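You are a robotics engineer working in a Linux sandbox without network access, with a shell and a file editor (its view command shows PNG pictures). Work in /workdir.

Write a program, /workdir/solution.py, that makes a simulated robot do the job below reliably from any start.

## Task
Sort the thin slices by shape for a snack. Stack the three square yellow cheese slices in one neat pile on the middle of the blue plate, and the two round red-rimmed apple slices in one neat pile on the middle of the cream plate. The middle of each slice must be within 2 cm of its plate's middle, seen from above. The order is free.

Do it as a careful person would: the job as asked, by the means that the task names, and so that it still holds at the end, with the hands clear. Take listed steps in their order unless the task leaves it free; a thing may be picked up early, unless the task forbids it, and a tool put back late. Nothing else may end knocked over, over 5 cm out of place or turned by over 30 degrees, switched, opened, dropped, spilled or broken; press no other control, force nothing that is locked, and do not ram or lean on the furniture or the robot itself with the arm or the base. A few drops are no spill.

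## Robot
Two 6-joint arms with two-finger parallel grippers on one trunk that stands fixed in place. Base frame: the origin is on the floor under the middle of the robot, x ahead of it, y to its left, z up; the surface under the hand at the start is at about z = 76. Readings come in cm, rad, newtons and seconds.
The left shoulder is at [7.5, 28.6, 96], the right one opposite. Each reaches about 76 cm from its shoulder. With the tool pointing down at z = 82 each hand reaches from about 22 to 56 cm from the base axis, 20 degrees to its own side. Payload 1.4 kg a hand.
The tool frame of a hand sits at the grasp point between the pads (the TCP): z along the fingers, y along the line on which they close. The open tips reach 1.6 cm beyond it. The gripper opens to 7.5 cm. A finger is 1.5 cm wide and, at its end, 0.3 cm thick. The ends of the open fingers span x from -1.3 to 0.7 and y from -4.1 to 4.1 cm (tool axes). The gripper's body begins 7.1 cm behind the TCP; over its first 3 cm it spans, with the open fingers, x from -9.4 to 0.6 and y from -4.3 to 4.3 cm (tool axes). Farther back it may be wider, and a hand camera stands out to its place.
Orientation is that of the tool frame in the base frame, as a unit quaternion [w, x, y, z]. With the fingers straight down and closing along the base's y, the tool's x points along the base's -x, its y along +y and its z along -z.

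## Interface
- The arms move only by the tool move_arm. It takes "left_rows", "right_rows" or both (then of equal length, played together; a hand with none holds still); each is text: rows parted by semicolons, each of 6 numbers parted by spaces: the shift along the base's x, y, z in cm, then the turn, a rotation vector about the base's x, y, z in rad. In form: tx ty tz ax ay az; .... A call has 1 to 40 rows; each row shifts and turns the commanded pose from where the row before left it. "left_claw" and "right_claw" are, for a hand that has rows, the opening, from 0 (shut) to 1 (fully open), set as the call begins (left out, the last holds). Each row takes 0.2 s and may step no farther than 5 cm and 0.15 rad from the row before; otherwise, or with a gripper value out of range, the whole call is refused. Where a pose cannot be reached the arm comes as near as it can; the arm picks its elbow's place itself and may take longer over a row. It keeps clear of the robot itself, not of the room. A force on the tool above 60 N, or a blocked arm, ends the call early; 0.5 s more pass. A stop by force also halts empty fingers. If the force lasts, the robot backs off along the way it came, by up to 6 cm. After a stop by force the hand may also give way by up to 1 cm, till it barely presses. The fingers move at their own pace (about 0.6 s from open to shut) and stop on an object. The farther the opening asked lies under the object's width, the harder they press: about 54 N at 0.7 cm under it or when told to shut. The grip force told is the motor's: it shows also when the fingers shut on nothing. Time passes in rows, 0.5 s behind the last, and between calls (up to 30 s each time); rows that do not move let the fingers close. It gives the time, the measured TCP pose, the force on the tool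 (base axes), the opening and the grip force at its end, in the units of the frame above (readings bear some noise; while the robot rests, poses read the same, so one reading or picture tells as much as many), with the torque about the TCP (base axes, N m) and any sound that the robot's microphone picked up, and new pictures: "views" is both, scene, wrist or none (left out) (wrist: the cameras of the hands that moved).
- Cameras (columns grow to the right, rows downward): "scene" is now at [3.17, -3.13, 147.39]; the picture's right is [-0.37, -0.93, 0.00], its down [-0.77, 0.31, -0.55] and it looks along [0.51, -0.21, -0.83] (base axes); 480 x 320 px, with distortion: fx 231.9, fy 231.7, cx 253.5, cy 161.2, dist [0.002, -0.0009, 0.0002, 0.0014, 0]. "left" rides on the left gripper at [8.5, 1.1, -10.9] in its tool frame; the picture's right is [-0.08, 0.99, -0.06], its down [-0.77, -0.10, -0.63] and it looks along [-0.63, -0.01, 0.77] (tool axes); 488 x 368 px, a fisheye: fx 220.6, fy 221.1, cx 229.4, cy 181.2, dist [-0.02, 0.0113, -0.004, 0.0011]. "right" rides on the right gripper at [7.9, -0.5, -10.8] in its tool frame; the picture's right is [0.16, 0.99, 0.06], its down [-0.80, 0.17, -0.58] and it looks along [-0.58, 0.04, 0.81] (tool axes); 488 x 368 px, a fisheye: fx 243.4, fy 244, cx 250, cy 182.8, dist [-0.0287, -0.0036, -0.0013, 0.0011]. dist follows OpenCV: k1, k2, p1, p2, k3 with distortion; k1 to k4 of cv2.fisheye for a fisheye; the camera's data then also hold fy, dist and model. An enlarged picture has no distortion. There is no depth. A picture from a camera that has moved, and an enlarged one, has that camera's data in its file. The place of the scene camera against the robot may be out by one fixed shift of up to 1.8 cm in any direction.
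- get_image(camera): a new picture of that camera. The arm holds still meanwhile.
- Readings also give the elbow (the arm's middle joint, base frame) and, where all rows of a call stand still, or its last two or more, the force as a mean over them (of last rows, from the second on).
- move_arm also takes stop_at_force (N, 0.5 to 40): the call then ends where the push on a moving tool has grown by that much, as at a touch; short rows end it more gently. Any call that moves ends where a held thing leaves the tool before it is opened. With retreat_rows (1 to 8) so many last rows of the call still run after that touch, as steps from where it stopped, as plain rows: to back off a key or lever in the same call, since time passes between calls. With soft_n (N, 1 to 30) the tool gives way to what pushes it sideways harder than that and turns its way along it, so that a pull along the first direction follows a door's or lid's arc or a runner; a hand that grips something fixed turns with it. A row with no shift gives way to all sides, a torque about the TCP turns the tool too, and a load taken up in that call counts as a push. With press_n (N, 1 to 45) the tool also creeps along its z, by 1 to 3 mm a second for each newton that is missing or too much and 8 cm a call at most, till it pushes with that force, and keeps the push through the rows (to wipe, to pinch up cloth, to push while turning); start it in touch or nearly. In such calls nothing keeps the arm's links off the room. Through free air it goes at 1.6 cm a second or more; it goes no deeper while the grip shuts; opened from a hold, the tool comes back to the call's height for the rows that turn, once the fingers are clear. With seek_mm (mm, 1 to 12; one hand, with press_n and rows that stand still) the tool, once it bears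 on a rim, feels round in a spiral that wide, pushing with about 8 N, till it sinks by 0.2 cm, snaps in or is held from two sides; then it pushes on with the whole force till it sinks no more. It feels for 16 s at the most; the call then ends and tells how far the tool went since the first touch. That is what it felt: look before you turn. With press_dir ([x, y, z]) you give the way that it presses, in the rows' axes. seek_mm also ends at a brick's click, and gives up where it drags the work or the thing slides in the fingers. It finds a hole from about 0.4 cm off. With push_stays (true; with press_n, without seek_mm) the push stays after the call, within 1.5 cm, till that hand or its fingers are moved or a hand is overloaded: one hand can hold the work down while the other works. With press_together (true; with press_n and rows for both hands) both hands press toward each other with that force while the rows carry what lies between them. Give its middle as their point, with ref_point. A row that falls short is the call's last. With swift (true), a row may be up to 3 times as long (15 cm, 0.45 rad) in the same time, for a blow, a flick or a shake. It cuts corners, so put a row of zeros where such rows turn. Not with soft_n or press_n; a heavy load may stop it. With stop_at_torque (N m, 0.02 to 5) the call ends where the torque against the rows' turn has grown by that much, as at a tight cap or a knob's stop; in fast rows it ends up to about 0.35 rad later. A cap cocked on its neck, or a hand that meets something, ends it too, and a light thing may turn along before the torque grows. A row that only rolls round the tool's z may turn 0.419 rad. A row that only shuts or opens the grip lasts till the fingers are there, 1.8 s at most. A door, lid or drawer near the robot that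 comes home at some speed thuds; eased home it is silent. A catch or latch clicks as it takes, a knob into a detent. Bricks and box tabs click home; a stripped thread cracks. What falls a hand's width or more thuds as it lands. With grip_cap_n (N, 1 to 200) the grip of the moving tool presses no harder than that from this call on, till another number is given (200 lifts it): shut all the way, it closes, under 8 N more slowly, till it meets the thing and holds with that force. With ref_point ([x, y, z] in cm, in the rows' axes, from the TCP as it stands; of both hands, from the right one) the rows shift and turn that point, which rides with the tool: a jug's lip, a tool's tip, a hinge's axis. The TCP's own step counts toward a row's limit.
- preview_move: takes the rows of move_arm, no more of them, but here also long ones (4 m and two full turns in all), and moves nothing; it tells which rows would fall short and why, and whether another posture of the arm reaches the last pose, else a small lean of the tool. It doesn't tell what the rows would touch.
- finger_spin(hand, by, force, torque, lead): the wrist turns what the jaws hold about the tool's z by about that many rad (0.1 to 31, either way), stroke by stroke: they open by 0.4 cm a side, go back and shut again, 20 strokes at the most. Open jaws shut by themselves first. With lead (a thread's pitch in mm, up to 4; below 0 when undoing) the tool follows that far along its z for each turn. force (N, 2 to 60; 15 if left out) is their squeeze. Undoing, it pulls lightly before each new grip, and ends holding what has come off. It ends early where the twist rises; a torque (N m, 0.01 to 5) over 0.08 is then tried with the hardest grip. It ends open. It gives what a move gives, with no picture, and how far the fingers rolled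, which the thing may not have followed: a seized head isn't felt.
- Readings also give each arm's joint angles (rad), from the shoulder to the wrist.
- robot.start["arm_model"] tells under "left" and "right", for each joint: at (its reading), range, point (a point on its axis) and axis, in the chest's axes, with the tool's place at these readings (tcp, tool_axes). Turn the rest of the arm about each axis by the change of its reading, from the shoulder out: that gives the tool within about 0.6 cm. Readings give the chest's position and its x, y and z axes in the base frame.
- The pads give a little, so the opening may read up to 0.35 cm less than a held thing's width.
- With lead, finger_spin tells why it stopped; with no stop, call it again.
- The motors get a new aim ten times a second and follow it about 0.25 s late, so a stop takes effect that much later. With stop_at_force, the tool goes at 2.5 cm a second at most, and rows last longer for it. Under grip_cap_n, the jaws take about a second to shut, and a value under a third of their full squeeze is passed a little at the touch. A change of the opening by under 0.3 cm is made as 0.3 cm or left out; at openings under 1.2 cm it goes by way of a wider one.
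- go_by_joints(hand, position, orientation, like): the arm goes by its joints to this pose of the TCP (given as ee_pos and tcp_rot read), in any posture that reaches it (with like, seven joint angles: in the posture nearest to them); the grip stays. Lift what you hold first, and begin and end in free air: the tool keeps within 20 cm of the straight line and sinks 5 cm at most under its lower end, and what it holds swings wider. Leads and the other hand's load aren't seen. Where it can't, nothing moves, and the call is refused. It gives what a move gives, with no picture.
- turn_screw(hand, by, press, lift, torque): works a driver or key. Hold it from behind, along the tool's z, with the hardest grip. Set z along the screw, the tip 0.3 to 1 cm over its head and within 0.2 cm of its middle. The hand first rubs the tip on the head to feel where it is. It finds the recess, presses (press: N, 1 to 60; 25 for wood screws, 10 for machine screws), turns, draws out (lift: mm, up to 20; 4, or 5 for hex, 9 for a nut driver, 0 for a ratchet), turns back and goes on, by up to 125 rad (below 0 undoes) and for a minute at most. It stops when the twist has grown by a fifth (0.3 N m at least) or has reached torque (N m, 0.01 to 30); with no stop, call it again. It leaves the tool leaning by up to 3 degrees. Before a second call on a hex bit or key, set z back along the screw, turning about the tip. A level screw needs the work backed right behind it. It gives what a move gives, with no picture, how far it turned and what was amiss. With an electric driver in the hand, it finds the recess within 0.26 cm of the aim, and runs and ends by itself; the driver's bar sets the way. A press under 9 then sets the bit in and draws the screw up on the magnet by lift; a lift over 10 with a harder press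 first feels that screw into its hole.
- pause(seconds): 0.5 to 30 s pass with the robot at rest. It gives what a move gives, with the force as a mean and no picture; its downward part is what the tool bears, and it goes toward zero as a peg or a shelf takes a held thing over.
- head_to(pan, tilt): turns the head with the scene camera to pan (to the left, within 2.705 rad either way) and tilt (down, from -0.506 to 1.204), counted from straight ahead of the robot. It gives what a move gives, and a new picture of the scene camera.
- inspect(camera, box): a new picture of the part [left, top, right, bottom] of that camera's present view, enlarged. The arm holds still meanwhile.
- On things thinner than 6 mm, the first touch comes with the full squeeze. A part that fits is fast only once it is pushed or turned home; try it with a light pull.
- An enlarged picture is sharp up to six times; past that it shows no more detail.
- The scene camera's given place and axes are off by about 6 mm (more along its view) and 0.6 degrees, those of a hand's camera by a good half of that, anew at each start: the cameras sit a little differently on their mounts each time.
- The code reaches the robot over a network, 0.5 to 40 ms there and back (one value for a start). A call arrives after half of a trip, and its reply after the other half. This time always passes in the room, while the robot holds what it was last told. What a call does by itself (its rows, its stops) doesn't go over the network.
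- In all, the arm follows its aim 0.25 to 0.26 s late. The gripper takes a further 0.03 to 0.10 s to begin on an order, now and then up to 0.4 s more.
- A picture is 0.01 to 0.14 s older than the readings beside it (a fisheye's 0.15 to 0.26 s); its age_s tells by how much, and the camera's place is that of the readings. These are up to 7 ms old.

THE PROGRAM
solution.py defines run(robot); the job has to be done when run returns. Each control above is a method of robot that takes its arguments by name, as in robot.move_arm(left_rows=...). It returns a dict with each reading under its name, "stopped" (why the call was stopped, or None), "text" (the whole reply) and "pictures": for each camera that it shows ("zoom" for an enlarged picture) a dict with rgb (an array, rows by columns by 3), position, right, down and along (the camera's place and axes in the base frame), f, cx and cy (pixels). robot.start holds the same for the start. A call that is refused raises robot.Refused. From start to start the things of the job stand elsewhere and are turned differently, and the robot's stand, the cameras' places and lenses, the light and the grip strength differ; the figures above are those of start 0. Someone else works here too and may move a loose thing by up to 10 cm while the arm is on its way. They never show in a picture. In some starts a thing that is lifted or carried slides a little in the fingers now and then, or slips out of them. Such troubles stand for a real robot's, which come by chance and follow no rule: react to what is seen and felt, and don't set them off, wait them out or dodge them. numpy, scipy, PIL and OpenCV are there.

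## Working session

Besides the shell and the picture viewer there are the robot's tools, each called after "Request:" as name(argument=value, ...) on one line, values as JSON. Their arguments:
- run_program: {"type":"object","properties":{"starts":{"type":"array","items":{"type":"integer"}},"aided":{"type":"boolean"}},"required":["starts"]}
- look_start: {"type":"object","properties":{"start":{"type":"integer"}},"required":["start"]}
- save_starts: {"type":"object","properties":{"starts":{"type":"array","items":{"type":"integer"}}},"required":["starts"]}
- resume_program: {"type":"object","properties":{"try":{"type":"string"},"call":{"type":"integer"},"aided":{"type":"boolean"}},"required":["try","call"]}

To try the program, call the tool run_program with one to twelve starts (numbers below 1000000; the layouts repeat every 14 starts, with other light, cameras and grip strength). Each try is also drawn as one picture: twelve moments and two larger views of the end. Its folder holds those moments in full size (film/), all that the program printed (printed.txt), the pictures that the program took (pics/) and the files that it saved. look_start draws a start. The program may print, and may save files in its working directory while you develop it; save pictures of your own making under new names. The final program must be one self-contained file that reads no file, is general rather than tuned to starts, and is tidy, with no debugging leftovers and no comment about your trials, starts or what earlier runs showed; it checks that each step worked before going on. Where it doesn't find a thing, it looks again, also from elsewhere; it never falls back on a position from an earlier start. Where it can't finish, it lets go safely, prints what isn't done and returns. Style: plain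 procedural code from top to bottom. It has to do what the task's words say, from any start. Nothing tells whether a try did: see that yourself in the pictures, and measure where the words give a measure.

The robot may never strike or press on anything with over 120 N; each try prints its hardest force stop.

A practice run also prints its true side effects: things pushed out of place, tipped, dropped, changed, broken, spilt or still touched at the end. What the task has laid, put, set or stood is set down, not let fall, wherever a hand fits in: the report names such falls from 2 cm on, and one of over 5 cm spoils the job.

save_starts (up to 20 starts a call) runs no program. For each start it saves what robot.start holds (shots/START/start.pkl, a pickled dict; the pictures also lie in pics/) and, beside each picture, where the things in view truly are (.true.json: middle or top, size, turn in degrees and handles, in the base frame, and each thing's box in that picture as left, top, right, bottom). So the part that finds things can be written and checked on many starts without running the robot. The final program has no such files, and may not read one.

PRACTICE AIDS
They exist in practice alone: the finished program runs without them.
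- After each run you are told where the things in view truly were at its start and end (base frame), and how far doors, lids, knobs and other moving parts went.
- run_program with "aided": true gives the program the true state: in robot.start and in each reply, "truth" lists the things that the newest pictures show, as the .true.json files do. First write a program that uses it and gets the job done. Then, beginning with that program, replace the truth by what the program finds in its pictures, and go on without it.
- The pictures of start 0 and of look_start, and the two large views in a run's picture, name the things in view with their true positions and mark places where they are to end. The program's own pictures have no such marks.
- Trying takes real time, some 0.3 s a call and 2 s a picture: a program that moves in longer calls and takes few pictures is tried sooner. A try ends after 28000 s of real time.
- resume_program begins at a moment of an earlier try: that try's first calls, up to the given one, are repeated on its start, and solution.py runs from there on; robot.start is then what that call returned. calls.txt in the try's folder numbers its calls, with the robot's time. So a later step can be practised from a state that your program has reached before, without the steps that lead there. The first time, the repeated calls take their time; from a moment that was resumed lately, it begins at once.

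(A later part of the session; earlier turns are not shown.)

```bash
cd /workdir && cp -r src old/src_v5; cat summ.sh; for s in 14 15; do echo == $s; grep -v -E '^ look|^       |^ fingers|yaw_under' runs/020_start$s/printed.txt | cut -c1-330; done
```

```text
#!/bin/bash
for d in "$@"; do echo "=== $d"; grep -E "^PLAN|FAIL|DID|!!|INSPECT| pile|TIDY|fingers [0-9]+ 0|settle|Done|Not done|END|CRASH|Error|yaw_under" $d/printed.txt | cut -c1-${W:-170}; done
== 14
SURVEY 4 bl(49.3,6.4,1.83 y0 t0 s1.00 v1.0 r82) cr(50.2,-18.3,1.83 y0 t0 s1.00 v1.0 r84) ch(33.5,-5.3,0.80 y169 t0 s1.00 v1.0 r75) ap(33.8,-16.0,0.90 y0 t0 s1.00 v1.0 r77) ch(34.2,-24.4,0.80 y158 t0 s1.00 v1.0 r79) ch(34.0,11.5,0.80 y109 t0 s1.00 v1.0 r76)
SURVEY 10 cr(50.3,-18.5,1.83 y0 t0 s1.00 v1.0 r85) bl(49.3,6.3,1.83 y0 t0 s1.00 v1.0 r83) ch(33.5,-5.3,0.80 y169 t0 s1.00 v1.0 r76) ap(25.3,-3.1,0.90 y0 t0 s1.00 v1.0 r73) ap(33.7,-16.0,0.90 y0 t0 s1.00 v1.0 r77) ch(34.0,11.5,0.80 y109 t0 s1.00 v1.0 r77) ch(34.1,-24.4,0.80 y158 t0 s0.94 v1.0 r79)
PLAN 1.7s ('right', 'ap(33.7,-16.0,0.90 y0 t0 s1.00 v1.0 r77)', 'cost 0.9 hd 45 pitch 5 puthd 45', None)
PLAN 0.1s ('right', 'ap(33.7,-15.4,0.84 y0 t0 s1.00 v1.0 r22)', 'cost 0.8 hd 30 pitch 5 puthd 30', None)
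 TIDY True apple [ 0.06 -0.06  1.37] yaw 180
SURVEY 51 bl(49.3,6.4,1.83 y0 t0 s1.00 v1.0 r82) cr(50.2,-18.3,1.83 y0 t0 s1.00 v1.0 r85) ch(33.6,-5.3,0.80 y169 t0 s1.00 v1.0 r75) ap(49.7,-18.1,2.20 y0 t0 s1.00 v1.0 r85) ch(34.1,11.5,0.80 y109 t0 s1.00 v1.0 r76) ap(25.4,-3.1,0.90 y0 t0 s1.00 v1.0 r73) ch(34.2,-24.4,0.80 y158 t0 s0.95 v1.0 r79)
PLAN 1.5s ('right', 'ap(25.4,-3.1,0.90 y0 t0 s1.00 v1.0 r73)', 'cost 1.1 hd 62 pitch 5 puthd 45', None)
PLAN 0.5s ('right', 'ap(24.8,-2.0,0.86 y0 t0 s1.00 v1.0 r21)', 'cost 1.3 hd 75 pitch 5 puthd 45', None)
DID DROP apple at 10.1 [('raclet', [34.4, 11.4, 76.4], 0), ('side p', [49.6, 6.2, 77.1], 0), ('raclet', [33.8, -5.4, 76.4], 0), ('raclet', [34.3, -24.7, 76.4], 0), ('apple ', [41.4, -12.6, 77.8], 28), ('side p', [50.5, -18.6, 77.1], 0), ('apple ', [50.6, -18.7, 76.9], 0)]
FAIL put 78
SURVEY 88 bl(49.3,6.4,1.83 y0 t0 s1.00 v1.0 r82) cr(50.2,-18.3,1.83 y0 t0 s0.92 v1.0 r85) ch(33.5,-5.3,0.80 y169 t0 s1.00 v1.0 r75) ap(49.7,-18.1,2.20 y0 t0 s1.00 v1.0 r84) ap(41.1,-12.3,2.20 y0 t24 s1.00 v1.0 r79) ch(34.0,11.5,0.80 y109 t0 s1.00 v1.0 r76) ch(34.2,-24.4,0.80 y158 t0 s0.95 v1.0 r79)
PLAN 1.5s ('right', 'ap(41.1,-12.3,2.20 y0 t24 s1.00 v1.0 r79)', 'cost -26.3 hd 46 pitch -5 puthd 45', array([ 30. , -14. ,   0.9]))
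PLAN 0.4s ('right', 'ap(41.0,-11.7,2.13 y0 t26 s1.00 v1.0 r21)', 'cost -26.3 hd 44 pitch -5 puthd 45', array([ 30. , -14. ,   0.9]))
FAIL pick 96
SURVEY 102 cr(50.2,-18.3,1.83 y0 t0 s1.00 v1.0 r85) bl(49.3,6.4,1.83 y0 t0 s1.00 v1.0 r82) ch(33.5,-5.3,0.80 y169 t0 s1.00 v1.0 r75) ap(49.7,-18.1,2.20 y0 t0 s1.00 v1.0 r84) ap(42.2,-6.7,0.90 y0 t0 s1.00 v1.0 r79) ch(34.0,11.5,0.80 y109 t0 s1.00 v1.0 r76) ch(34.2,-24.4,0.80 y158 t0 s0.94 v1.0 r79)
SURVEY 108 cr(50.2,-18.5,1.83 y0 t0 s1.00 v1.0 r85) bl(49.2,6.3,1.83 y0 t0 s1.00 v1.0 r83) ap(42.2,-6.9,0.90 y0 t0 s1.00 v1.0 r80) ap(49.7,-18.3,2.20 y0 t0 s1.00 v1.0 r85) ch(33.5,-5.3,0.80 y169 t0 s1.00 v1.0 r76) ch(34.0,11.5,0.80 y109 t0 s1.00 v1.0 r77) ch(34.1,-24.4,0.80 y158 t0 s0.86 v1.0 r78)
INSPECT apple
 TIDY True apple [ 0.07 -0.06  1.34] yaw 0
 pile apple {'cheese': 0, 'apple': 1} set() set() [array([ 0.07, -0.06,  1.34])]
PLAN 1.8s ('left', 'ch(33.5,-5.3,0.80 y169 t0 s1.00 v1.0 r76)', 'cost 1.3 hd -11 pitch 15 puthd -15', None)
PLAN 0.3s ('left', 'ch(33.4,-6.1,0.56 y168 t0 s1.00 v1.0 r21)', 'cost 1.2 hd -12 pitch 15 puthd -15', None)
   settle 118 5 True [-0.03 -0.    0.08 -0.01 -0.05  0.04] [1.4, 1.6, -0.3, -2.3, -1.1]
   !! 133 move_arm stopped in row 4 (left hand): the held thing left the tool; the commanded pose is now the measured one time_s: 211.7 | left joints allow a turn about the tool's z of: [2.793, -1.222] | stopped in row 4 (left hand): the held thing left the tool; the commanded pose is now the measured one
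FAIL pick 133
SURVEY 143 cr(50.2,-18.3,1.83 y0 t0 s1.00 v1.0 r85) bl(49.2,6.4,1.83 y0 t0 s1.00 v1.0 r82) ch(33.3,-5.0,0.80 y169 t0 s1.00 v1.0 r75) ap(42.2,-6.7,0.90 y0 t0 s1.00 v1.0 r79) ap(49.7,-18.1,2.20 y0 t0 s1.00 v1.0 r85) ch(34.0,11.5,0.80 y109 t0 s1.00 v1.0 r76) ch(34.2,-24.4,0.80 y158 t0 s0.86 v1.0 r79)
PLAN 1.9s ('left', 'ch(34.0,11.5,0.80 y109 t0 s1.00 v1.0 r76)', 'cost 1.2 hd -71 pitch 10 puthd -45', None)
PLAN 0.3s ('left', 'ch(34.3,10.5,0.66 y108 t0 s1.00 v1.0 r21)', 'cost 1.2 hd -72 pitch 15 puthd -45', None)
 TIDY True cheese [-0.06  0.23  1.31] yaw 135
SURVEY 180 cr(50.2,-18.3,1.83 y0 t0 s1.00 v1.0 r85) bl(49.2,6.4,1.83 y0 t0 s1.00 v1.0 r82) ap(49.7,-18.1,2.20 y0 t0 s1.00 v1.0 r85) ch(33.3,-5.0,0.80 y169 t0 s1.00 v1.0 r75) ap(42.2,-6.7,0.90 y0 t0 s1.00 v1.0 r79) ch(48.4,6.5,2.20 y135 t0 s1.00 v1.0 r82) ch(34.2,-24.4,0.80 y158 t0 s0.89 v1.0 r79)
PLAN 1.5s ('left', 'ch(33.3,-5.0,0.80 y169 t0 s1.00 v1.0 r75)', 'cost 1.5 hd -11 pitch 10 puthd -45', None)
PLAN 0.2s ('left', 'ch(33.1,-6.0,0.69 y168 t0 s1.00 v1.0 r21)', 'cost 1.5 hd -12 pitch 15 puthd -45', None)
   !! 201 move_arm stopped in row 3 (left hand): the held thing left the tool; the commanded pose is now the measured one time_s: 318.4 | left joints allow a turn about the tool's z of: [2.793, -1.222] | stopped in row 3 (left hand): the held thing left the tool; the commanded pose is now the measured one
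   settle 200 2 False [ 0.04  0.05 -0.05  0.    0.    0.  ] [-2.4, -0.1]
FAIL pick 201
SURVEY 211 cr(50.2,-18.3,1.83 y0 t0 s1.00 v1.0 r85) bl(49.2,6.4,1.83 y0 t0 s1.00 v1.0 r82) ch(33.2,-4.9,0.80 y170 t0 s1.00 v1.0 r75) ap(42.1,-6.7,0.90 y0 t0 s1.00 v1.0 r79) ap(49.7,-18.1,2.20 y0 t0 s1.00 v1.0 r85) ch(48.4,6.5,2.20 y135 t0 s1.00 v1.0 r82) ch(34.2,-24.4,0.80 y158 t0 s0.91 v1.0 r79)
PLAN 1.2s ('right', 'ch(33.2,-4.9,0.80 y170 t0 s1.00 v1.0 r75)', 'cost 2.1 hd 80 pitch 25 puthd 45', None)
PLAN 0.1s ('right', 'ch(33.0,-4.0,0.87 y168 t0 s1.00 v1.0 r20)', 'cost 2.2 hd 78 pitch 25 puthd 45', None)
   settle 234 5 True [-0.05 -0.03  0.11 -0.23 -0.14  0.14] [-0.9, 0.8, 1.3, -0.6, -1.7]
 TIDY True cheese [-0.11 -0.05  2.16] yaw 134
SURVEY 250 cr(50.2,-18.3,1.83 y0 t0 s1.00 v1.0 r85) bl(49.2,6.4,1.83 y0 t0 s1.00 v1.0 r82) ap(49.7,-18.1,2.20 y0 t0 s1.00 v1.0 r85) ap(42.2,-6.7,0.90 y0 t0 s1.00 v1.0 r79) ch(49.0,6.5,2.20 y135 t0 s0.95 v1.0 r82) ch(34.2,-24.4,0.80 y158 t0 s0.89 v1.0 r79)
PLAN 1.2s ('right', 'ap(42.2,-6.7,0.90 y0 t0 s1.00 v1.0 r79)', 'cost 2.7 hd 105 pitch 20 puthd 30', None)
PLAN 0.6s ('right', 'ap(42.1,-6.2,0.92 y0 t0 s1.00 v1.0 r21)', 'cost 2.4 hd 105 pitch 20 puthd 30', None)
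DID DROP apple at 6.1 [('raclet', [49.6, 6.4, 76.9], 0), ('side p', [49.6, 6.2, 77.1], 0), ('raclet', [49.5, 6.3, 77.7], 0), ('raclet', [34.3, -24.7, 76.4], 0), ('apple ', [46.8, -13.9, 77.9], 19), ('side p', [50.5, -18.6, 77.1], 0), ('apple ', [50.7, -18.8, 76.9], 0)]
FAIL put 274
SURVEY 284 cr(50.1,-18.3,1.83 y0 t0 s1.00 v1.0 r84) bl(49.2,6.4,1.83 y0 t0 s1.00 v1.0 r82) ap(49.7,-18.2,2.20 y0 t0 s1.00 v1.0 r84) ch(48.9,6.5,2.20 y135 t0 s1.00 v1.0 r82) ch(34.1,-24.4,0.80 y158 t0 s0.88 v1.0 r79) ap(46.6,-13.8,2.20 y0 t15 s1.00 v1.0 r84)
PLAN 0.8s ('right', 'ap(46.6,-13.8,2.20 y0 t15 s1.00 v1.0 r84)', 'cost -24.8 hd -40 pitch 15 puthd 45', array([34. ,  0. ,  0.9]))
PLAN 0.4s ('right', 'ap(46.9,-13.6,2.24 y0 t18 s1.00 v1.0 r21)', 'cost -26.3 hd -24 pitch 10 puthd 30', array([34. ,  0. ,  0.9]))
   settle 294 6 True [-0.17  0.05 -0.03 -0.15  0.26  0.06] [2.0, -1.3, -0.7, -0.5, -1.3, 0.8]
SURVEY 327 cr(50.2,-18.3,1.83 y0 t0 s1.00 v1.0 r85) bl(49.3,6.4,1.83 y0 t0 s1.00 v1.0 r82) ap(49.8,-18.3,2.20 y0 t0 s1.00 v1.0 r85) ap(34.3,-1.2,0.90 y0 t0 s1.00 v1.0 r76) ch(49.0,6.5,2.20 y135 t0 s0.98 v1.0 r82) ch(34.2,-24.4,0.80 y158 t0 s0.89 v1.0 r79)
SURVEY 333 cr(50.4,-18.5,1.83 y0 t0 s1.00 v1.0 r86) bl(49.5,6.3,1.83 y0 t0 s1.00 v1.0 r83) ap(50.1,-18.6,2.20 y0 t0 s1.00 v1.0 r86) ch(49.2,6.3,2.20 y135 t0 s0.97 v1.0 r82) ap(34.3,-1.2,0.90 y0 t0 s1.00 v1.0 r76) ch(34.1,-24.4,0.80 y158 t0 s0.88 v1.0 r78)
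INSPECT apple
 TIDY True apple [ 0.22 -0.28  1.35] yaw 0
 pile apple {'cheese': 2, 'apple': 1} set() set() [array([ 0.22, -0.28,  1.35])]
PLAN 0.6s ('right', 'ap(34.3,-1.2,0.90 y0 t0 s1.00 v1.0 r76)', 'cost 0.7 hd 44 pitch 10 puthd 30', None)
PLAN 0.2s ('right', 'ap(34.0,-0.2,0.86 y0 t0 s1.00 v1.0 r21)', 'cost 0.7 hd 45 pitch 10 puthd 30', None)
 TIDY True apple [-0.03 -0.12  2.27] yaw 0
SURVEY 376 cr(50.1,-18.3,1.83 y0 t0 s1.00 v1.0 r85) bl(49.2,6.4,1.83 y0 t0 s1.00 v1.0 r82) ap(50.2,-18.4,2.20 y0 t0 s1.00 v1.0 r86) ch(48.9,6.5,2.20 y135 t0 s1.00 v1.0 r82) ch(34.1,-24.4,0.80 y158 t0 s0.92 v1.0 r79)
PLAN 0.3s ('right', 'ch(34.1,-24.4,0.80 y158 t0 s0.92 v1.0 r79)', 'cost 3.3 hd 68 pitch 25 puthd 44', None)
PLAN 0.3s ('right', 'ch(34.3,-24.5,0.82 y156 t0 s1.00 v1.0 r20)', 'cost 3.5 hd 66 pitch 25 puthd 44', None)
DID DROP cheese at 10.5 [('raclet', [49.6, 6.4, 76.9], 0), ('side p', [49.6, 6.2, 77.1], 0), ('raclet', [49.5, 6.3, 77.7], 0), ('raclet', [45.0, -4.1, 77.5], 28), ('apple ', [50.4, -18.7, 77.8], 0), ('side p', [50.5, -18.6, 77.1], 0), ('apple ', [50.7, -18.9, 76.9], 0)]
FAIL put 398
SURVEY 408 cr(50.1,-18.3,1.83 y0 t0 s1.00 v1.0 r84) bl(49.2,6.4,1.83 y0 t0 s0.95 v1.0 r82) ap(50.2,-18.4,2.20 y0 t0 s1.00 v1.0 r86) ch(49.0,6.5,2.20 y135 t0 s1.00 v1.0 r82) ch(44.4,-4.1,2.20 y149 t24 s0.84 v1.0 r80)
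PLAN 0.2s ('right', 'ch(44.4,-4.1,2.20 y149 t24 s0.84 v1.0 r80)', 'cost -25.7 hd 59 pitch 5 puthd 60', array([34. ,  0. ,  0.8]))
PLAN 0.2s ('right', 'ch(44.6,-3.5,1.95 y150 t27 s1.00 v1.0 r20)', 'cost -25.7 hd 60 pitch 5 puthd 60', array([34. ,  0. ,  0.8]))
SURVEY 447 bl(49.2,6.4,1.83 y0 t0 s1.00 v1.0 r82) cr(50.1,-18.3,1.83 y0 t0 s1.00 v1.0 r85) ap(50.1,-18.4,2.20 y0 t0 s1.00 v1.0 r86) ch(48.9,6.5,2.20 y135 t0 s1.00 v1.0 r82) ch(34.1,-1.1,0.80 y152 t0 s1.00 v1.0 r75)
SURVEY 453 cr(50.3,-18.5,1.83 y0 t0 s1.00 v1.0 r85) bl(49.4,6.3,1.83 y0 t0 s1.00 v1.0 r83) ap(50.3,-18.7,2.20 y0 t0 s1.00 v1.0 r86) ch(49.1,6.3,2.20 y135 t0 s1.00 v1.0 r83) ch(34.2,-1.1,0.80 y152 t0 s1.00 v1.0 r75)
INSPECT cheese
 TIDY True cheese [-0.16  0.13  2.19] yaw 134
 pile cheese {'cheese': 2, 'apple': 2} set() set() [array([-0.16,  0.13,  2.19])]
PLAN 0.2s ('left', 'ch(34.5,-1.8,0.80 y150 t0 s1.00 v0.5 r26)', 'cost 1.4 hd -30 pitch 10 puthd -46', None)
PLAN 0.1s ('left', 'ch(34.2,-2.1,0.92 y151 t0 s0.88 v1.0 r21)', 'cost 1.5 hd -29 pitch 25 puthd -46', None)
 TIDY True cheese [0.02 0.08 2.89] yaw 134
SURVEY 493 cr(50.2,-18.3,1.83 y0 t0 s1.00 v1.0 r85) bl(49.3,6.4,1.83 y0 t0 s1.00 v1.0 r82) ap(50.3,-18.5,2.20 y0 t0 s1.00 v1.0 r85) ch(49.7,6.5,2.20 y134 t0 s0.92 v1.0 r82)
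Done: 3 cheese slices are piled on the blue plate.
Done: 2 apple slices are piled on the cream plate.
END calls 494 time 779.5
== 15
SURVEY 4 cr(50.5,-10.7,1.83 y0 t0 s1.00 v1.0 r83) bl(47.1,12.1,1.83 y0 t0 s1.00 v1.0 r82) ap(24.4,16.3,0.90 y0 t0 s1.00 v1.0 r74) ch(31.5,23.9,0.80 y97 t0 s1.00 v1.0 r78) ap(29.4,-5.0,0.90 y0 t0 s1.00 v1.0 r74) ch(24.0,3.7,0.80 y173 t0 s1.00 v1.0 r72) ch(33.0,-22.6,0.80 y62 t0 s1.00 v1.0 r78)
PLAN 2.5s ('right', 'ap(29.4,-5.0,0.90 y0 t0 s1.00 v1.0 r74)', 'cost 1.1 hd 60 pitch 10 puthd 45', None)
PLAN 0.6s ('right', 'ap(29.4,-5.2,0.95 y0 t0 s1.00 v1.0 r21)', 'cost 1.2 hd 60 pitch 15 puthd 45', None)
 TIDY True apple [0.08 0.   1.24] yaw 165
SURVEY 46 cr(50.5,-10.7,1.83 y0 t0 s1.00 v1.0 r83) bl(47.1,12.1,1.83 y0 t0 s1.00 v1.0 r82) ap(49.9,-10.6,2.20 y0 t0 s1.00 v1.0 r83) ch(31.5,23.8,0.80 y97 t0 s1.00 v1.0 r78) ap(24.4,16.3,0.90 y0 t0 s1.00 v1.0 r74) ch(24.0,3.7,0.80 y173 t0 s1.00 v1.0 r72) ch(33.0,-22.6,0.80 y62 t0 s1.00 v1.0 r78)
PLAN 1.7s ('left', 'ch(31.5,23.8,0.80 y97 t0 s1.00 v1.0 r78)', 'cost 1.2 hd 7 pitch 0 puthd 15', None)
PLAN 0.3s ('left', 'ch(31.4,24.1,0.86 y95 t0 s1.00 v1.0 r23)', 'cost 1.2 hd 5 pitch 0 puthd -0', None)
DID DROP cheese at 9.7 [('raclet', [38.5, 19.4, 77.2], 25), ('side p', [47.0, 13.0, 76.3], 0), ('raclet', [23.9, 4.4, 75.6], 0), ('raclet', [33.0, -22.1, 75.6], 0), ('apple ', [24.1, 17.1, 75.7], 0), ('side p', [50.6, -9.9, 76.3], 0), ('apple ', [50.7, -10.0, 76.2], 0)]
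FAIL put 68
SURVEY 76 cr(50.5,-10.7,1.83 y0 t0 s1.00 v1.0 r83) bl(47.1,12.1,1.83 y0 t0 s0.89 v1.0 r82) ap(49.9,-10.6,2.20 y0 t0 s1.00 v1.0 r83) ch(38.5,18.6,2.20 y86 t24 s1.00 v1.0 r79) ap(24.4,16.3,0.90 y0 t0 s1.00 v1.0 r74) ch(24.0,3.7,0.80 y173 t0 s1.00 v1.0 r72) ch(33.0,-22.6,0.80 y62 t0 s1.00 v1.0 r78)
PLAN 0.9s ('left', 'ch(38.5,18.6,2.20 y86 t24 s1.00 v1.0 r79)', 'cost -26.4 hd -4 pitch -5 puthd -15', array([34. ,  0. ,  0.8]))
PLAN 0.2s ('left', 'ch(38.4,18.9,2.28 y84 t25 s1.00 v1.0 r19)', 'cost -26.4 hd -6 pitch -10 puthd -15', array([34. ,  0. ,  0.8]))
FAIL put 115
SURVEY 120 cr(50.5,-10.7,1.83 y0 t0 s1.00 v1.0 r83) bl(47.1,12.1,1.83 y0 t0 s1.00 v1.0 r82) ap(49.9,-10.6,2.20 y0 t0 s1.00 v1.0 r83) ap(24.4,16.3,0.90 y0 t0 s1.00 v1.0 r74) ch(24.0,3.7,0.80 y173 t0 s1.00 v1.0 r72) ch(34.9,1.4,0.80 y76 t0 s1.00 v1.0 r76) ch(33.0,-22.6,0.80 y62 t0 s1.00 v1.0 r78)
SURVEY 126 cr(50.4,-10.5,1.83 y0 t0 s1.00 v1.0 r84) bl(47.1,12.3,1.83 y0 t0 s1.00 v1.0 r82) ap(49.9,-10.4,2.20 y0 t0 s1.00 v1.0 r84) ch(34.7,1.3,0.80 y76 t0 s1.00 v1.0 r77) ch(32.8,-22.8,0.80 y62 t0 s1.00 v1.0 r78) ap(24.5,16.6,0.90 y0 t0 s1.00 v1.0 r74) ch(24.1,4.0,0.80 y173 t0 s1.00 v1.0 r72)
INSPECT cheese
 pile cheese {'cheese': 0, 'apple': 1} set() set() []
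PLAN 1.5s ('left', 'ch(34.5,1.4,0.80 y74 t0 s1.00 v1.0 r28)', 'cost 0.7 hd -16 pitch 10 puthd -15', None)
PLAN 0.1s ('left', 'ch(34.4,0.1,0.56 y74 t0 s1.00 v1.0 r20)', 'cost 0.8 hd -16 pitch 15 puthd -15', None)
 TIDY True cheese [-0.11  0.13  1.34] yaw 75
SURVEY 168 cr(50.6,-10.7,1.83 y0 t0 s1.00 v1.0 r84) bl(47.2,12.2,1.83 y0 t0 s1.00 v1.0 r82) ch(46.5,12.1,2.20 y77 t0 s1.00 v1.0 r83) ap(50.0,-10.6,2.20 y0 t0 s1.00 v1.0 r84) ap(24.4,16.3,0.90 y0 t0 s1.00 v1.0 r74) ch(24.1,3.7,0.80 y173 t0 s1.00 v1.0 r72) ch(33.0,-22.7,0.80 y62 t0 s1.00 v1.0 r78)
PLAN 1.4s ('right', 'ap(24.4,16.3,0.90 y0 t0 s1.00 v1.0 r74)', 'cost 1.8 hd 91 pitch 20 puthd 45', None)
PLAN 0.5s ('right', 'ap(24.5,16.2,0.91 y0 t0 s1.00 v1.0 r19)', 'cost 1.8 hd 90 pitch 20 puthd 45', None)
 TIDY True apple [0.25 0.1  2.12] yaw 135
SURVEY 208 cr(50.6,-10.7,1.83 y0 t0 s1.00 v1.0 r84) bl(47.2,12.2,1.83 y0 t0 s1.00 v1.0 r82) ap(50.8,-10.7,2.20 y0 t0 s1.00 v1.0 r84) ch(46.5,12.1,2.20 y77 t0 s1.00 v1.0 r83) ch(24.0,3.7,0.80 y173 t0 s1.00 v1.0 r72) ch(33.1,-22.7,0.80 y62 t0 s1.00 v1.0 r78)
   preview left hand would fall short: row 2, 9, 10 (row 2: the arm would meet the robot's body; short by 0.7 cm and 0.0 rad; another posture of the arm reaches the last pose)
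   preview left hand would fall short: row 9, 10 (row 9: the arm would meet the robot's body; short by 4.2 cm and 0.0 rad; another posture of the arm reaches the last pose)
PLAN 0.6s ('left', 'ch(24.0,3.7,0.80 y173 t0 s1.00 v1.0 r72)', 'cost 2.7 hd -7 pitch -25 puthd -105', None)
PLAN 0.2s ('left', 'ch(22.4,2.4,0.80 y172 t0 s1.00 v1.0 r23)', 'cost 3.5 hd -8 pitch -30 puthd -105', None)
DID DROP cheese at 9.6 [('raclet', [46.9, 13.2, 76.1], 0), ('side p', [47.0, 13.0, 76.3], 0), ('raclet', [37.3, 8.3, 77.0], 32), ('raclet', [33.0, -22.1, 75.6], 0), ('apple ', [50.8, -9.9, 77.1], 0), ('side p', [50.6, -9.9, 76.3], 0), ('apple ', [50.7, -10.0, 76.2], 0)]
FAIL put 240
   !! 241 move_arm None time_s: 384.9 | left hand out of reach, approached as far as the arm can: row 1 (row 1: the arm can't take that pose from this posture; short by 0.0 cm and 0.07 rad) | left joints allow a turn about the tool's z of: [1.571, -2.618]
   settle 243 7 True [-0.19  0.04 -0.06  0.66  0.92  0.21] [-2.2, -0.1, 0.7, 0.8, -0.1, 1.0, -0.7]
SURVEY 257 cr(50.5,-10.7,1.83 y0 t0 s1.00 v1.0 r84) bl(47.1,12.1,1.83 y0 t0 s0.93 v1.0 r82) ap(50.7,-10.7,2.20 y0 t0 s1.00 v1.0 r84) ch(46.4,12.1,2.20 y77 t0 s1.00 v1.0 r82) ch(33.0,-22.6,0.80 y62 t0 s1.00 v1.0 r78) ch(37.0,7.3,2.20 y117 t24 s0.91 v1.0 r78)
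PLAN 0.3s ('left', 'ch(37.0,7.3,2.20 y117 t24 s0.91 v1.0 r78)', 'cost -26.8 hd -62 pitch 0 puthd -60', array([34. ,  0. ,  0.8]))
PLAN 0.2s ('left', 'ch(36.4,6.5,2.78 y116 t27 s1.00 v0.9 r20)', 'cost -26.8 hd -66 pitch 0 puthd -60', array([34. ,  0. ,  0.8]))
FAIL pick 289
SURVEY 295 cr(50.6,-10.7,1.83 y0 t0 s1.00 v1.0 r84) bl(47.1,12.1,1.83 y0 t0 s0.92 v1.0 r82) ap(50.8,-10.7,2.20 y0 t0 s1.00 v1.0 r84) ch(46.4,12.1,2.20 y77 t0 s1.00 v1.0 r82) ch(33.0,-22.6,0.80 y62 t0 s1.00 v1.0 r78) ch(37.0,7.3,2.20 y117 t24 s0.91 v1.0 r78)
SURVEY 301 cr(50.6,-10.5,1.83 y0 t0 s1.00 v1.0 r84) bl(47.3,12.3,1.83 y0 t0 s0.91 v1.0 r83) ap(50.8,-10.5,2.20 y0 t0 s1.00 v1.0 r85) ch(46.6,12.3,2.20 y77 t0 s1.00 v1.0 r83) ch(37.2,7.7,2.20 y116 t24 s0.77 v1.0 r77) ch(32.7,-22.8,0.80 y62 t0 s1.00 v1.0 r78)
INSPECT cheese
 TIDY True cheese [-0.12  0.3   1.42] yaw 74
 pile cheese {'cheese': 1, 'apple': 2} set() set() [array([-0.12,  0.3 ,  1.42]), array([-10.32,  -4.8 ,   1.27])]
PLAN 0.3s ('right', 'ch(36.8,7.0,1.23 y116 t32 s0.98 v1.0 r22)', 'cost -26.0 hd 26 pitch -5 puthd 15', array([34. ,  0. ,  0.8]))
PLAN 0.2s ('right', 'ch(37.2,7.4,1.99 y118 t25 s0.94 v1.0 r18)', 'cost -26.7 hd 28 pitch 5 puthd 30', array([34. ,  0. ,  0.8]))
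   settle 319 5 True [-0.07 -0.01  0.06  0.02  0.    0.07] [2.5, 1.3, 1.4, -0.4, -1.4]
   settle 341 7 True [ 0.07 -0.01 -0.19  0.01 -0.17  0.07] [0.9, 1.8, 4.1, 4.4, 4.5, 4.5, 5.0]
SURVEY 358 cr(50.6,-10.7,1.83 y0 t0 s1.00 v1.0 r83) bl(47.2,12.1,1.83 y0 t0 s0.99 v1.0 r82) ch(46.5,12.1,2.20 y77 t0 s1.00 v1.0 r82) ap(50.8,-10.7,2.20 y0 t0 s1.00 v1.0 r84) ch(33.0,-22.6,0.80 y62 t0 s1.00 v1.0 r78) ch(33.8,-0.1,0.80 y120 t0 s0.98 v1.0 r76)
SURVEY 364 cr(50.5,-10.5,1.83 y0 t0 s1.00 v1.0 r84) bl(47.1,12.3,1.83 y0 t0 s1.00 v1.0 r82) ch(46.5,12.3,2.20 y77 t0 s1.00 v1.0 r83) ap(50.7,-10.5,2.20 y0 t0 s1.00 v1.0 r85) ch(32.8,-22.8,0.80 y62 t0 s1.00 v1.0 r78) ch(33.5,-0.2,0.80 y119 t0 s0.84 v1.0 r76)
INSPECT cheese
 TIDY True cheese [-0.14  0.24  1.39] yaw 75
 pile cheese {'cheese': 1, 'apple': 2} set() set() [array([-0.14,  0.24,  1.39])]
PLAN 0.5s ('left', 'ch(33.3,0.1,0.80 y118 t0 s0.98 v0.7 r28)', 'cost 1.8 hd 28 pitch 0 puthd -15', None)
PLAN 0.1s ('left', 'ch(33.0,-1.3,0.79 y117 t0 s1.00 v1.0 r21)', 'cost 1.8 hd 27 pitch 0 puthd -15', None)
 TIDY True cheese [0.14 0.15 2.23] yaw 75
SURVEY 410 cr(50.5,-10.7,1.83 y0 t0 s1.00 v1.0 r83) bl(47.1,12.1,1.83 y0 t0 s1.00 v1.0 r82) ap(50.7,-10.7,2.20 y0 t0 s1.00 v1.0 r84) ch(47.2,12.2,2.20 y77 t0 s0.95 v1.0 r82) ch(33.0,-22.6,0.80 y62 t0 s1.00 v1.0 r78)
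PLAN 0.3s ('left', 'ch(33.0,-22.6,0.80 y62 t0 s1.00 v1.0 r78)', 'cost 2.9 hd -28 pitch 30 puthd -15', None)
   preview left hand would fall short: row 9 (row 9: the arm would meet the robot's body; short by 4.2 cm and 0.0 rad; another posture of the arm reaches the last pose)
   preview left hand would fall short: row 8, 9, 10 (row 8: the arm would meet the robot's body; short by 0.6 cm and 0.0 rad; another posture of the arm reaches the last pose)
   preview left hand would fall short: row 9, 10 (row 9: the arm would meet the robot's body; short by 1.2 cm and 0.0 rad; another posture of the arm reaches the last pose)
PLAN 0.2s ('left', 'ch(31.5,-24.8,0.75 y61 t0 s1.00 v1.0 r18)', 'cost 9.1 hd -119 pitch 40 puthd -15', None)
PLAN 0.2s ('left', 'ch(32.9,-24.8,0.80 y62 t0 s0.94 v1.0 r18)', 'cost 3.9 hd -28 pitch 35 puthd -15', None)
   preview left hand would fall short: row 9, 10 (row 9: the arm would meet the robot's body; short by 4.2 cm and 0.0 rad; another posture of the arm reaches the last pose)
   preview left hand would fall short: row 8, 9, 10 (row 8: the arm would meet the robot's body; short by 1.7 cm and 0.017 rad; another posture of the arm reaches the last pose)
   preview left hand would fall short: row 9, 10 (row 9: the arm would meet the robot's body; short by 4.2 cm and 0.0 rad; another posture of the arm reaches the last pose)
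PLAN 0.2s ('left', 'ch(31.5,-24.8,0.76 y62 t0 s1.00 v1.0 r17)', 'cost 9.1 hd -118 pitch 40 puthd -15', None)
FAIL approach 426
SURVEY 429 cr(50.5,-10.7,1.83 y0 t0 s1.00 v1.0 r83) bl(47.1,12.1,1.83 y0 t0 s0.98 v1.0 r82) ap(50.7,-10.7,2.20 y0 t0 s1.00 v1.0 r84) ch(33.0,-22.6,0.80 y62 t0 s1.00 v1.0 r78) ch(47.2,12.2,2.20 y77 t0 s0.91 v1.0 r82)
PLAN 0.3s ('left', 'ch(33.0,-22.6,0.80 y62 t0 s1.00 v1.0 r78)', 'cost 3.2 hd -28 pitch 30 puthd -15', None)
   preview left hand would fall short: row 8, 10 (row 8: the arm would meet the robot's body; short by 0.5 cm and 0.0 rad; another posture of the arm reaches the last pose)
   preview left hand would fall short: row 8, 9, 10 (row 8: the arm would meet the robot's body; short by 0.7 cm and 0.0 rad; another posture of the arm reaches the last pose)
   preview left hand would fall short: row 9 (row 9: the arm would meet the robot's body; short by 3.4 cm and 0.0 rad; another posture of the arm reaches the last pose)
PLAN 0.2s ('left', 'ch(31.6,-24.7,0.70 y61 t0 s1.00 v1.0 r20)', 'cost 9.2 hd -119 pitch 40 puthd -15', None)
PLAN 0.2s ('left', 'ch(32.9,-24.7,0.80 y62 t0 s0.97 v1.0 r18)', 'cost 4.2 hd -28 pitch 35 puthd -15', None)
   preview left hand would fall short: row 8, 9, 10 (row 8: the arm would meet the robot's body; short by 0.6 cm and 0.0 rad; another posture of the arm reaches the last pose)
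   preview left hand would fall short: row 8, 9, 10 (row 8: the arm would meet the robot's body; short by 1.7 cm and 0.017 rad; another posture of the arm reaches the last pose)
   preview left hand would fall short: row 9, 10 (row 9: the arm would meet the robot's body; short by 4.3 cm and 0.0 rad; another posture of the arm reaches the last pose)
PLAN 0.2s ('left', 'ch(31.5,-24.8,0.76 y61 t0 s1.00 v1.0 r17)', 'cost 9.1 hd -119 pitch 40 puthd -15', None)
FAIL approach 445
SURVEY 448 cr(50.5,-10.7,1.83 y0 t0 s1.00 v1.0 r83) bl(47.1,12.1,1.83 y0 t0 s1.00 v1.0 r82) ap(50.7,-10.7,2.20 y0 t0 s1.00 v1.0 r84) ch(47.2,12.2,2.20 y77 t0 s0.91 v1.0 r82) ch(33.0,-22.6,0.80 y62 t0 s1.00 v1.0 r78)
PLAN 0.3s ('right', 'ch(33.0,-22.6,0.80 y62 t0 s1.00 v1.0 r78)', 'cost 3.6 hd 62 pitch 0 puthd 60', array([34. ,  0. ,  0.8]))
PLAN 0.3s ('right', 'ch(32.9,-22.5,0.80 y63 t0 s0.95 v1.0 r20)', 'cost 3.6 hd 63 pitch 0 puthd 60', array([34. ,  0. ,  0.8]))
SURVEY 483 cr(50.5,-10.7,1.83 y0 t0 s1.00 v1.0 r83) bl(47.1,12.1,1.83 y0 t0 s1.00 v1.0 r82) ap(50.7,-10.7,2.20 y0 t0 s1.00 v1.0 r84) ch(47.2,12.2,2.20 y77 t0 s0.91 v1.0 r82) ch(34.1,0.2,0.80 y60 t0 s1.00 v1.0 r76)
PLAN 0.2s ('left', 'ch(34.1,0.2,0.80 y60 t0 s1.00 v1.0 r76)', 'cost 0.7 hd -30 pitch 10 puthd -15', None)
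PLAN 0.1s ('left', 'ch(33.6,-1.2,0.51 y57 t0 s1.00 v1.0 r22)', 'cost 2.6 hd -123 pitch -10 puthd -105', None)
PLAN 0.1s ('left', 'ch(32.8,-2.0,0.64 y57 t0 s1.00 v1.0 r21)', 'cost 0.7 hd -33 pitch 5 puthd -15', None)
PLAN 0.1s ('left', 'ch(33.7,-1.5,0.78 y58 t0 s1.00 v1.0 r20)', 'cost 0.7 hd -32 pitch 10 puthd -15', None)
   settle 495 5 True [ 0.08 -0.11  0.1  -0.34 -0.02  0.05] [2.0, 1.5, 0.4, -0.7, -1.6]
DID DROP cheese at 7.1 [('raclet', [46.9, 13.2, 76.1], 0), ('side p', [47.0, 13.0, 76.3], 0), ('raclet', [47.3, 13.2, 76.9], 0), ('raclet', [42.8, 8.3, 77.2], 16), ('apple ', [50.8, -9.9, 77.1], 0), ('side p', [50.6, -9.9, 76.3], 0), ('apple ', [50.7, -10.0, 76.2], 0)]
FAIL put 519
SURVEY 528 cr(50.6,-10.7,1.83 y0 t0 s1.00 v1.0 r83) bl(47.2,12.1,1.83 y0 t0 s0.96 v1.0 r82) ap(50.8,-10.7,2.20 y0 t0 s1.00 v1.0 r84) ch(47.3,12.2,2.20 y77 t0 s0.91 v1.0 r82) ch(43.0,7.5,2.20 y69 t15 s0.94 v1.0 r80)
PLAN 0.2s ('left', 'ch(43.0,7.5,2.20 y69 t15 s0.94 v1.0 r80)', 'cost -24.2 hd -112 pitch -15 puthd -90', array([34. ,  0. ,  0.8]))
PLAN 0.2s ('left', 'ch(42.9,6.7,2.56 y66 t14 s0.98 v1.0 r22)', 'cost -24.6 hd -115 pitch -10 puthd -90', array([34. ,  0. ,  0.8]))
   settle 564 5 True [-0.06  0.14  0.01  0.06  0.01  0.14] [0.9, 2.5, 0.1, -2.1, -1.6]
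SURVEY 581 cr(50.5,-10.7,1.83 y0 t0 s1.00 v1.0 r83) bl(47.1,12.1,1.83 y0 t0 s1.00 v1.0 r82) ap(50.7,-10.7,2.20 y0 t0 s1.00 v1.0 r84) ch(34.9,1.6,0.80 y91 t0 s1.00 v1.0 r75) ch(47.2,12.2,2.20 y77 t0 s0.97 v1.0 r82)
SURVEY 587 cr(50.6,-10.5,1.83 y0 t0 s1.00 v1.0 r84) bl(47.2,12.3,1.83 y0 t0 s0.98 v1.0 r82) ap(50.7,-10.5,2.20 y0 t0 s1.00 v1.0 r85) ch(47.3,12.4,2.20 y77 t0 s0.97 v1.0 r82) ch(34.7,1.4,0.80 y91 t0 s1.00 v1.0 r76)
INSPECT cheese
 TIDY True cheese [-0.08  0.37  2.44] yaw 75
 pile cheese {'cheese': 2, 'apple': 2} set() set() [array([-0.08,  0.37,  2.44])]
PLAN 0.1s ('left', 'ch(34.7,1.3,0.62 y89 t0 s1.00 v1.0 r27)', 'cost 0.8 hd -1 pitch 5 puthd -15', None)
PLAN 0.1s ('left', 'ch(34.3,0.3,0.78 y90 t0 s1.00 v1.0 r20)', 'cost 0.8 hd -0 pitch 5 puthd -15', None)
 TIDY True cheese [0.18 0.06 3.01] yaw 75
SURVEY 632 cr(50.6,-10.7,1.83 y0 t0 s1.00 v1.0 r84) bl(47.2,12.2,1.83 y0 t0 s1.00 v1.0 r82) ap(50.8,-10.7,2.20 y0 t0 s1.00 v1.0 r84) ch(47.8,12.3,2.20 y77 t0 s1.00 v1.0 r81)
Done: 3 cheese slices are piled on the blue plate.
Done: 2 apple slices are piled on the cream plate.
END calls 633 time 992.3
```

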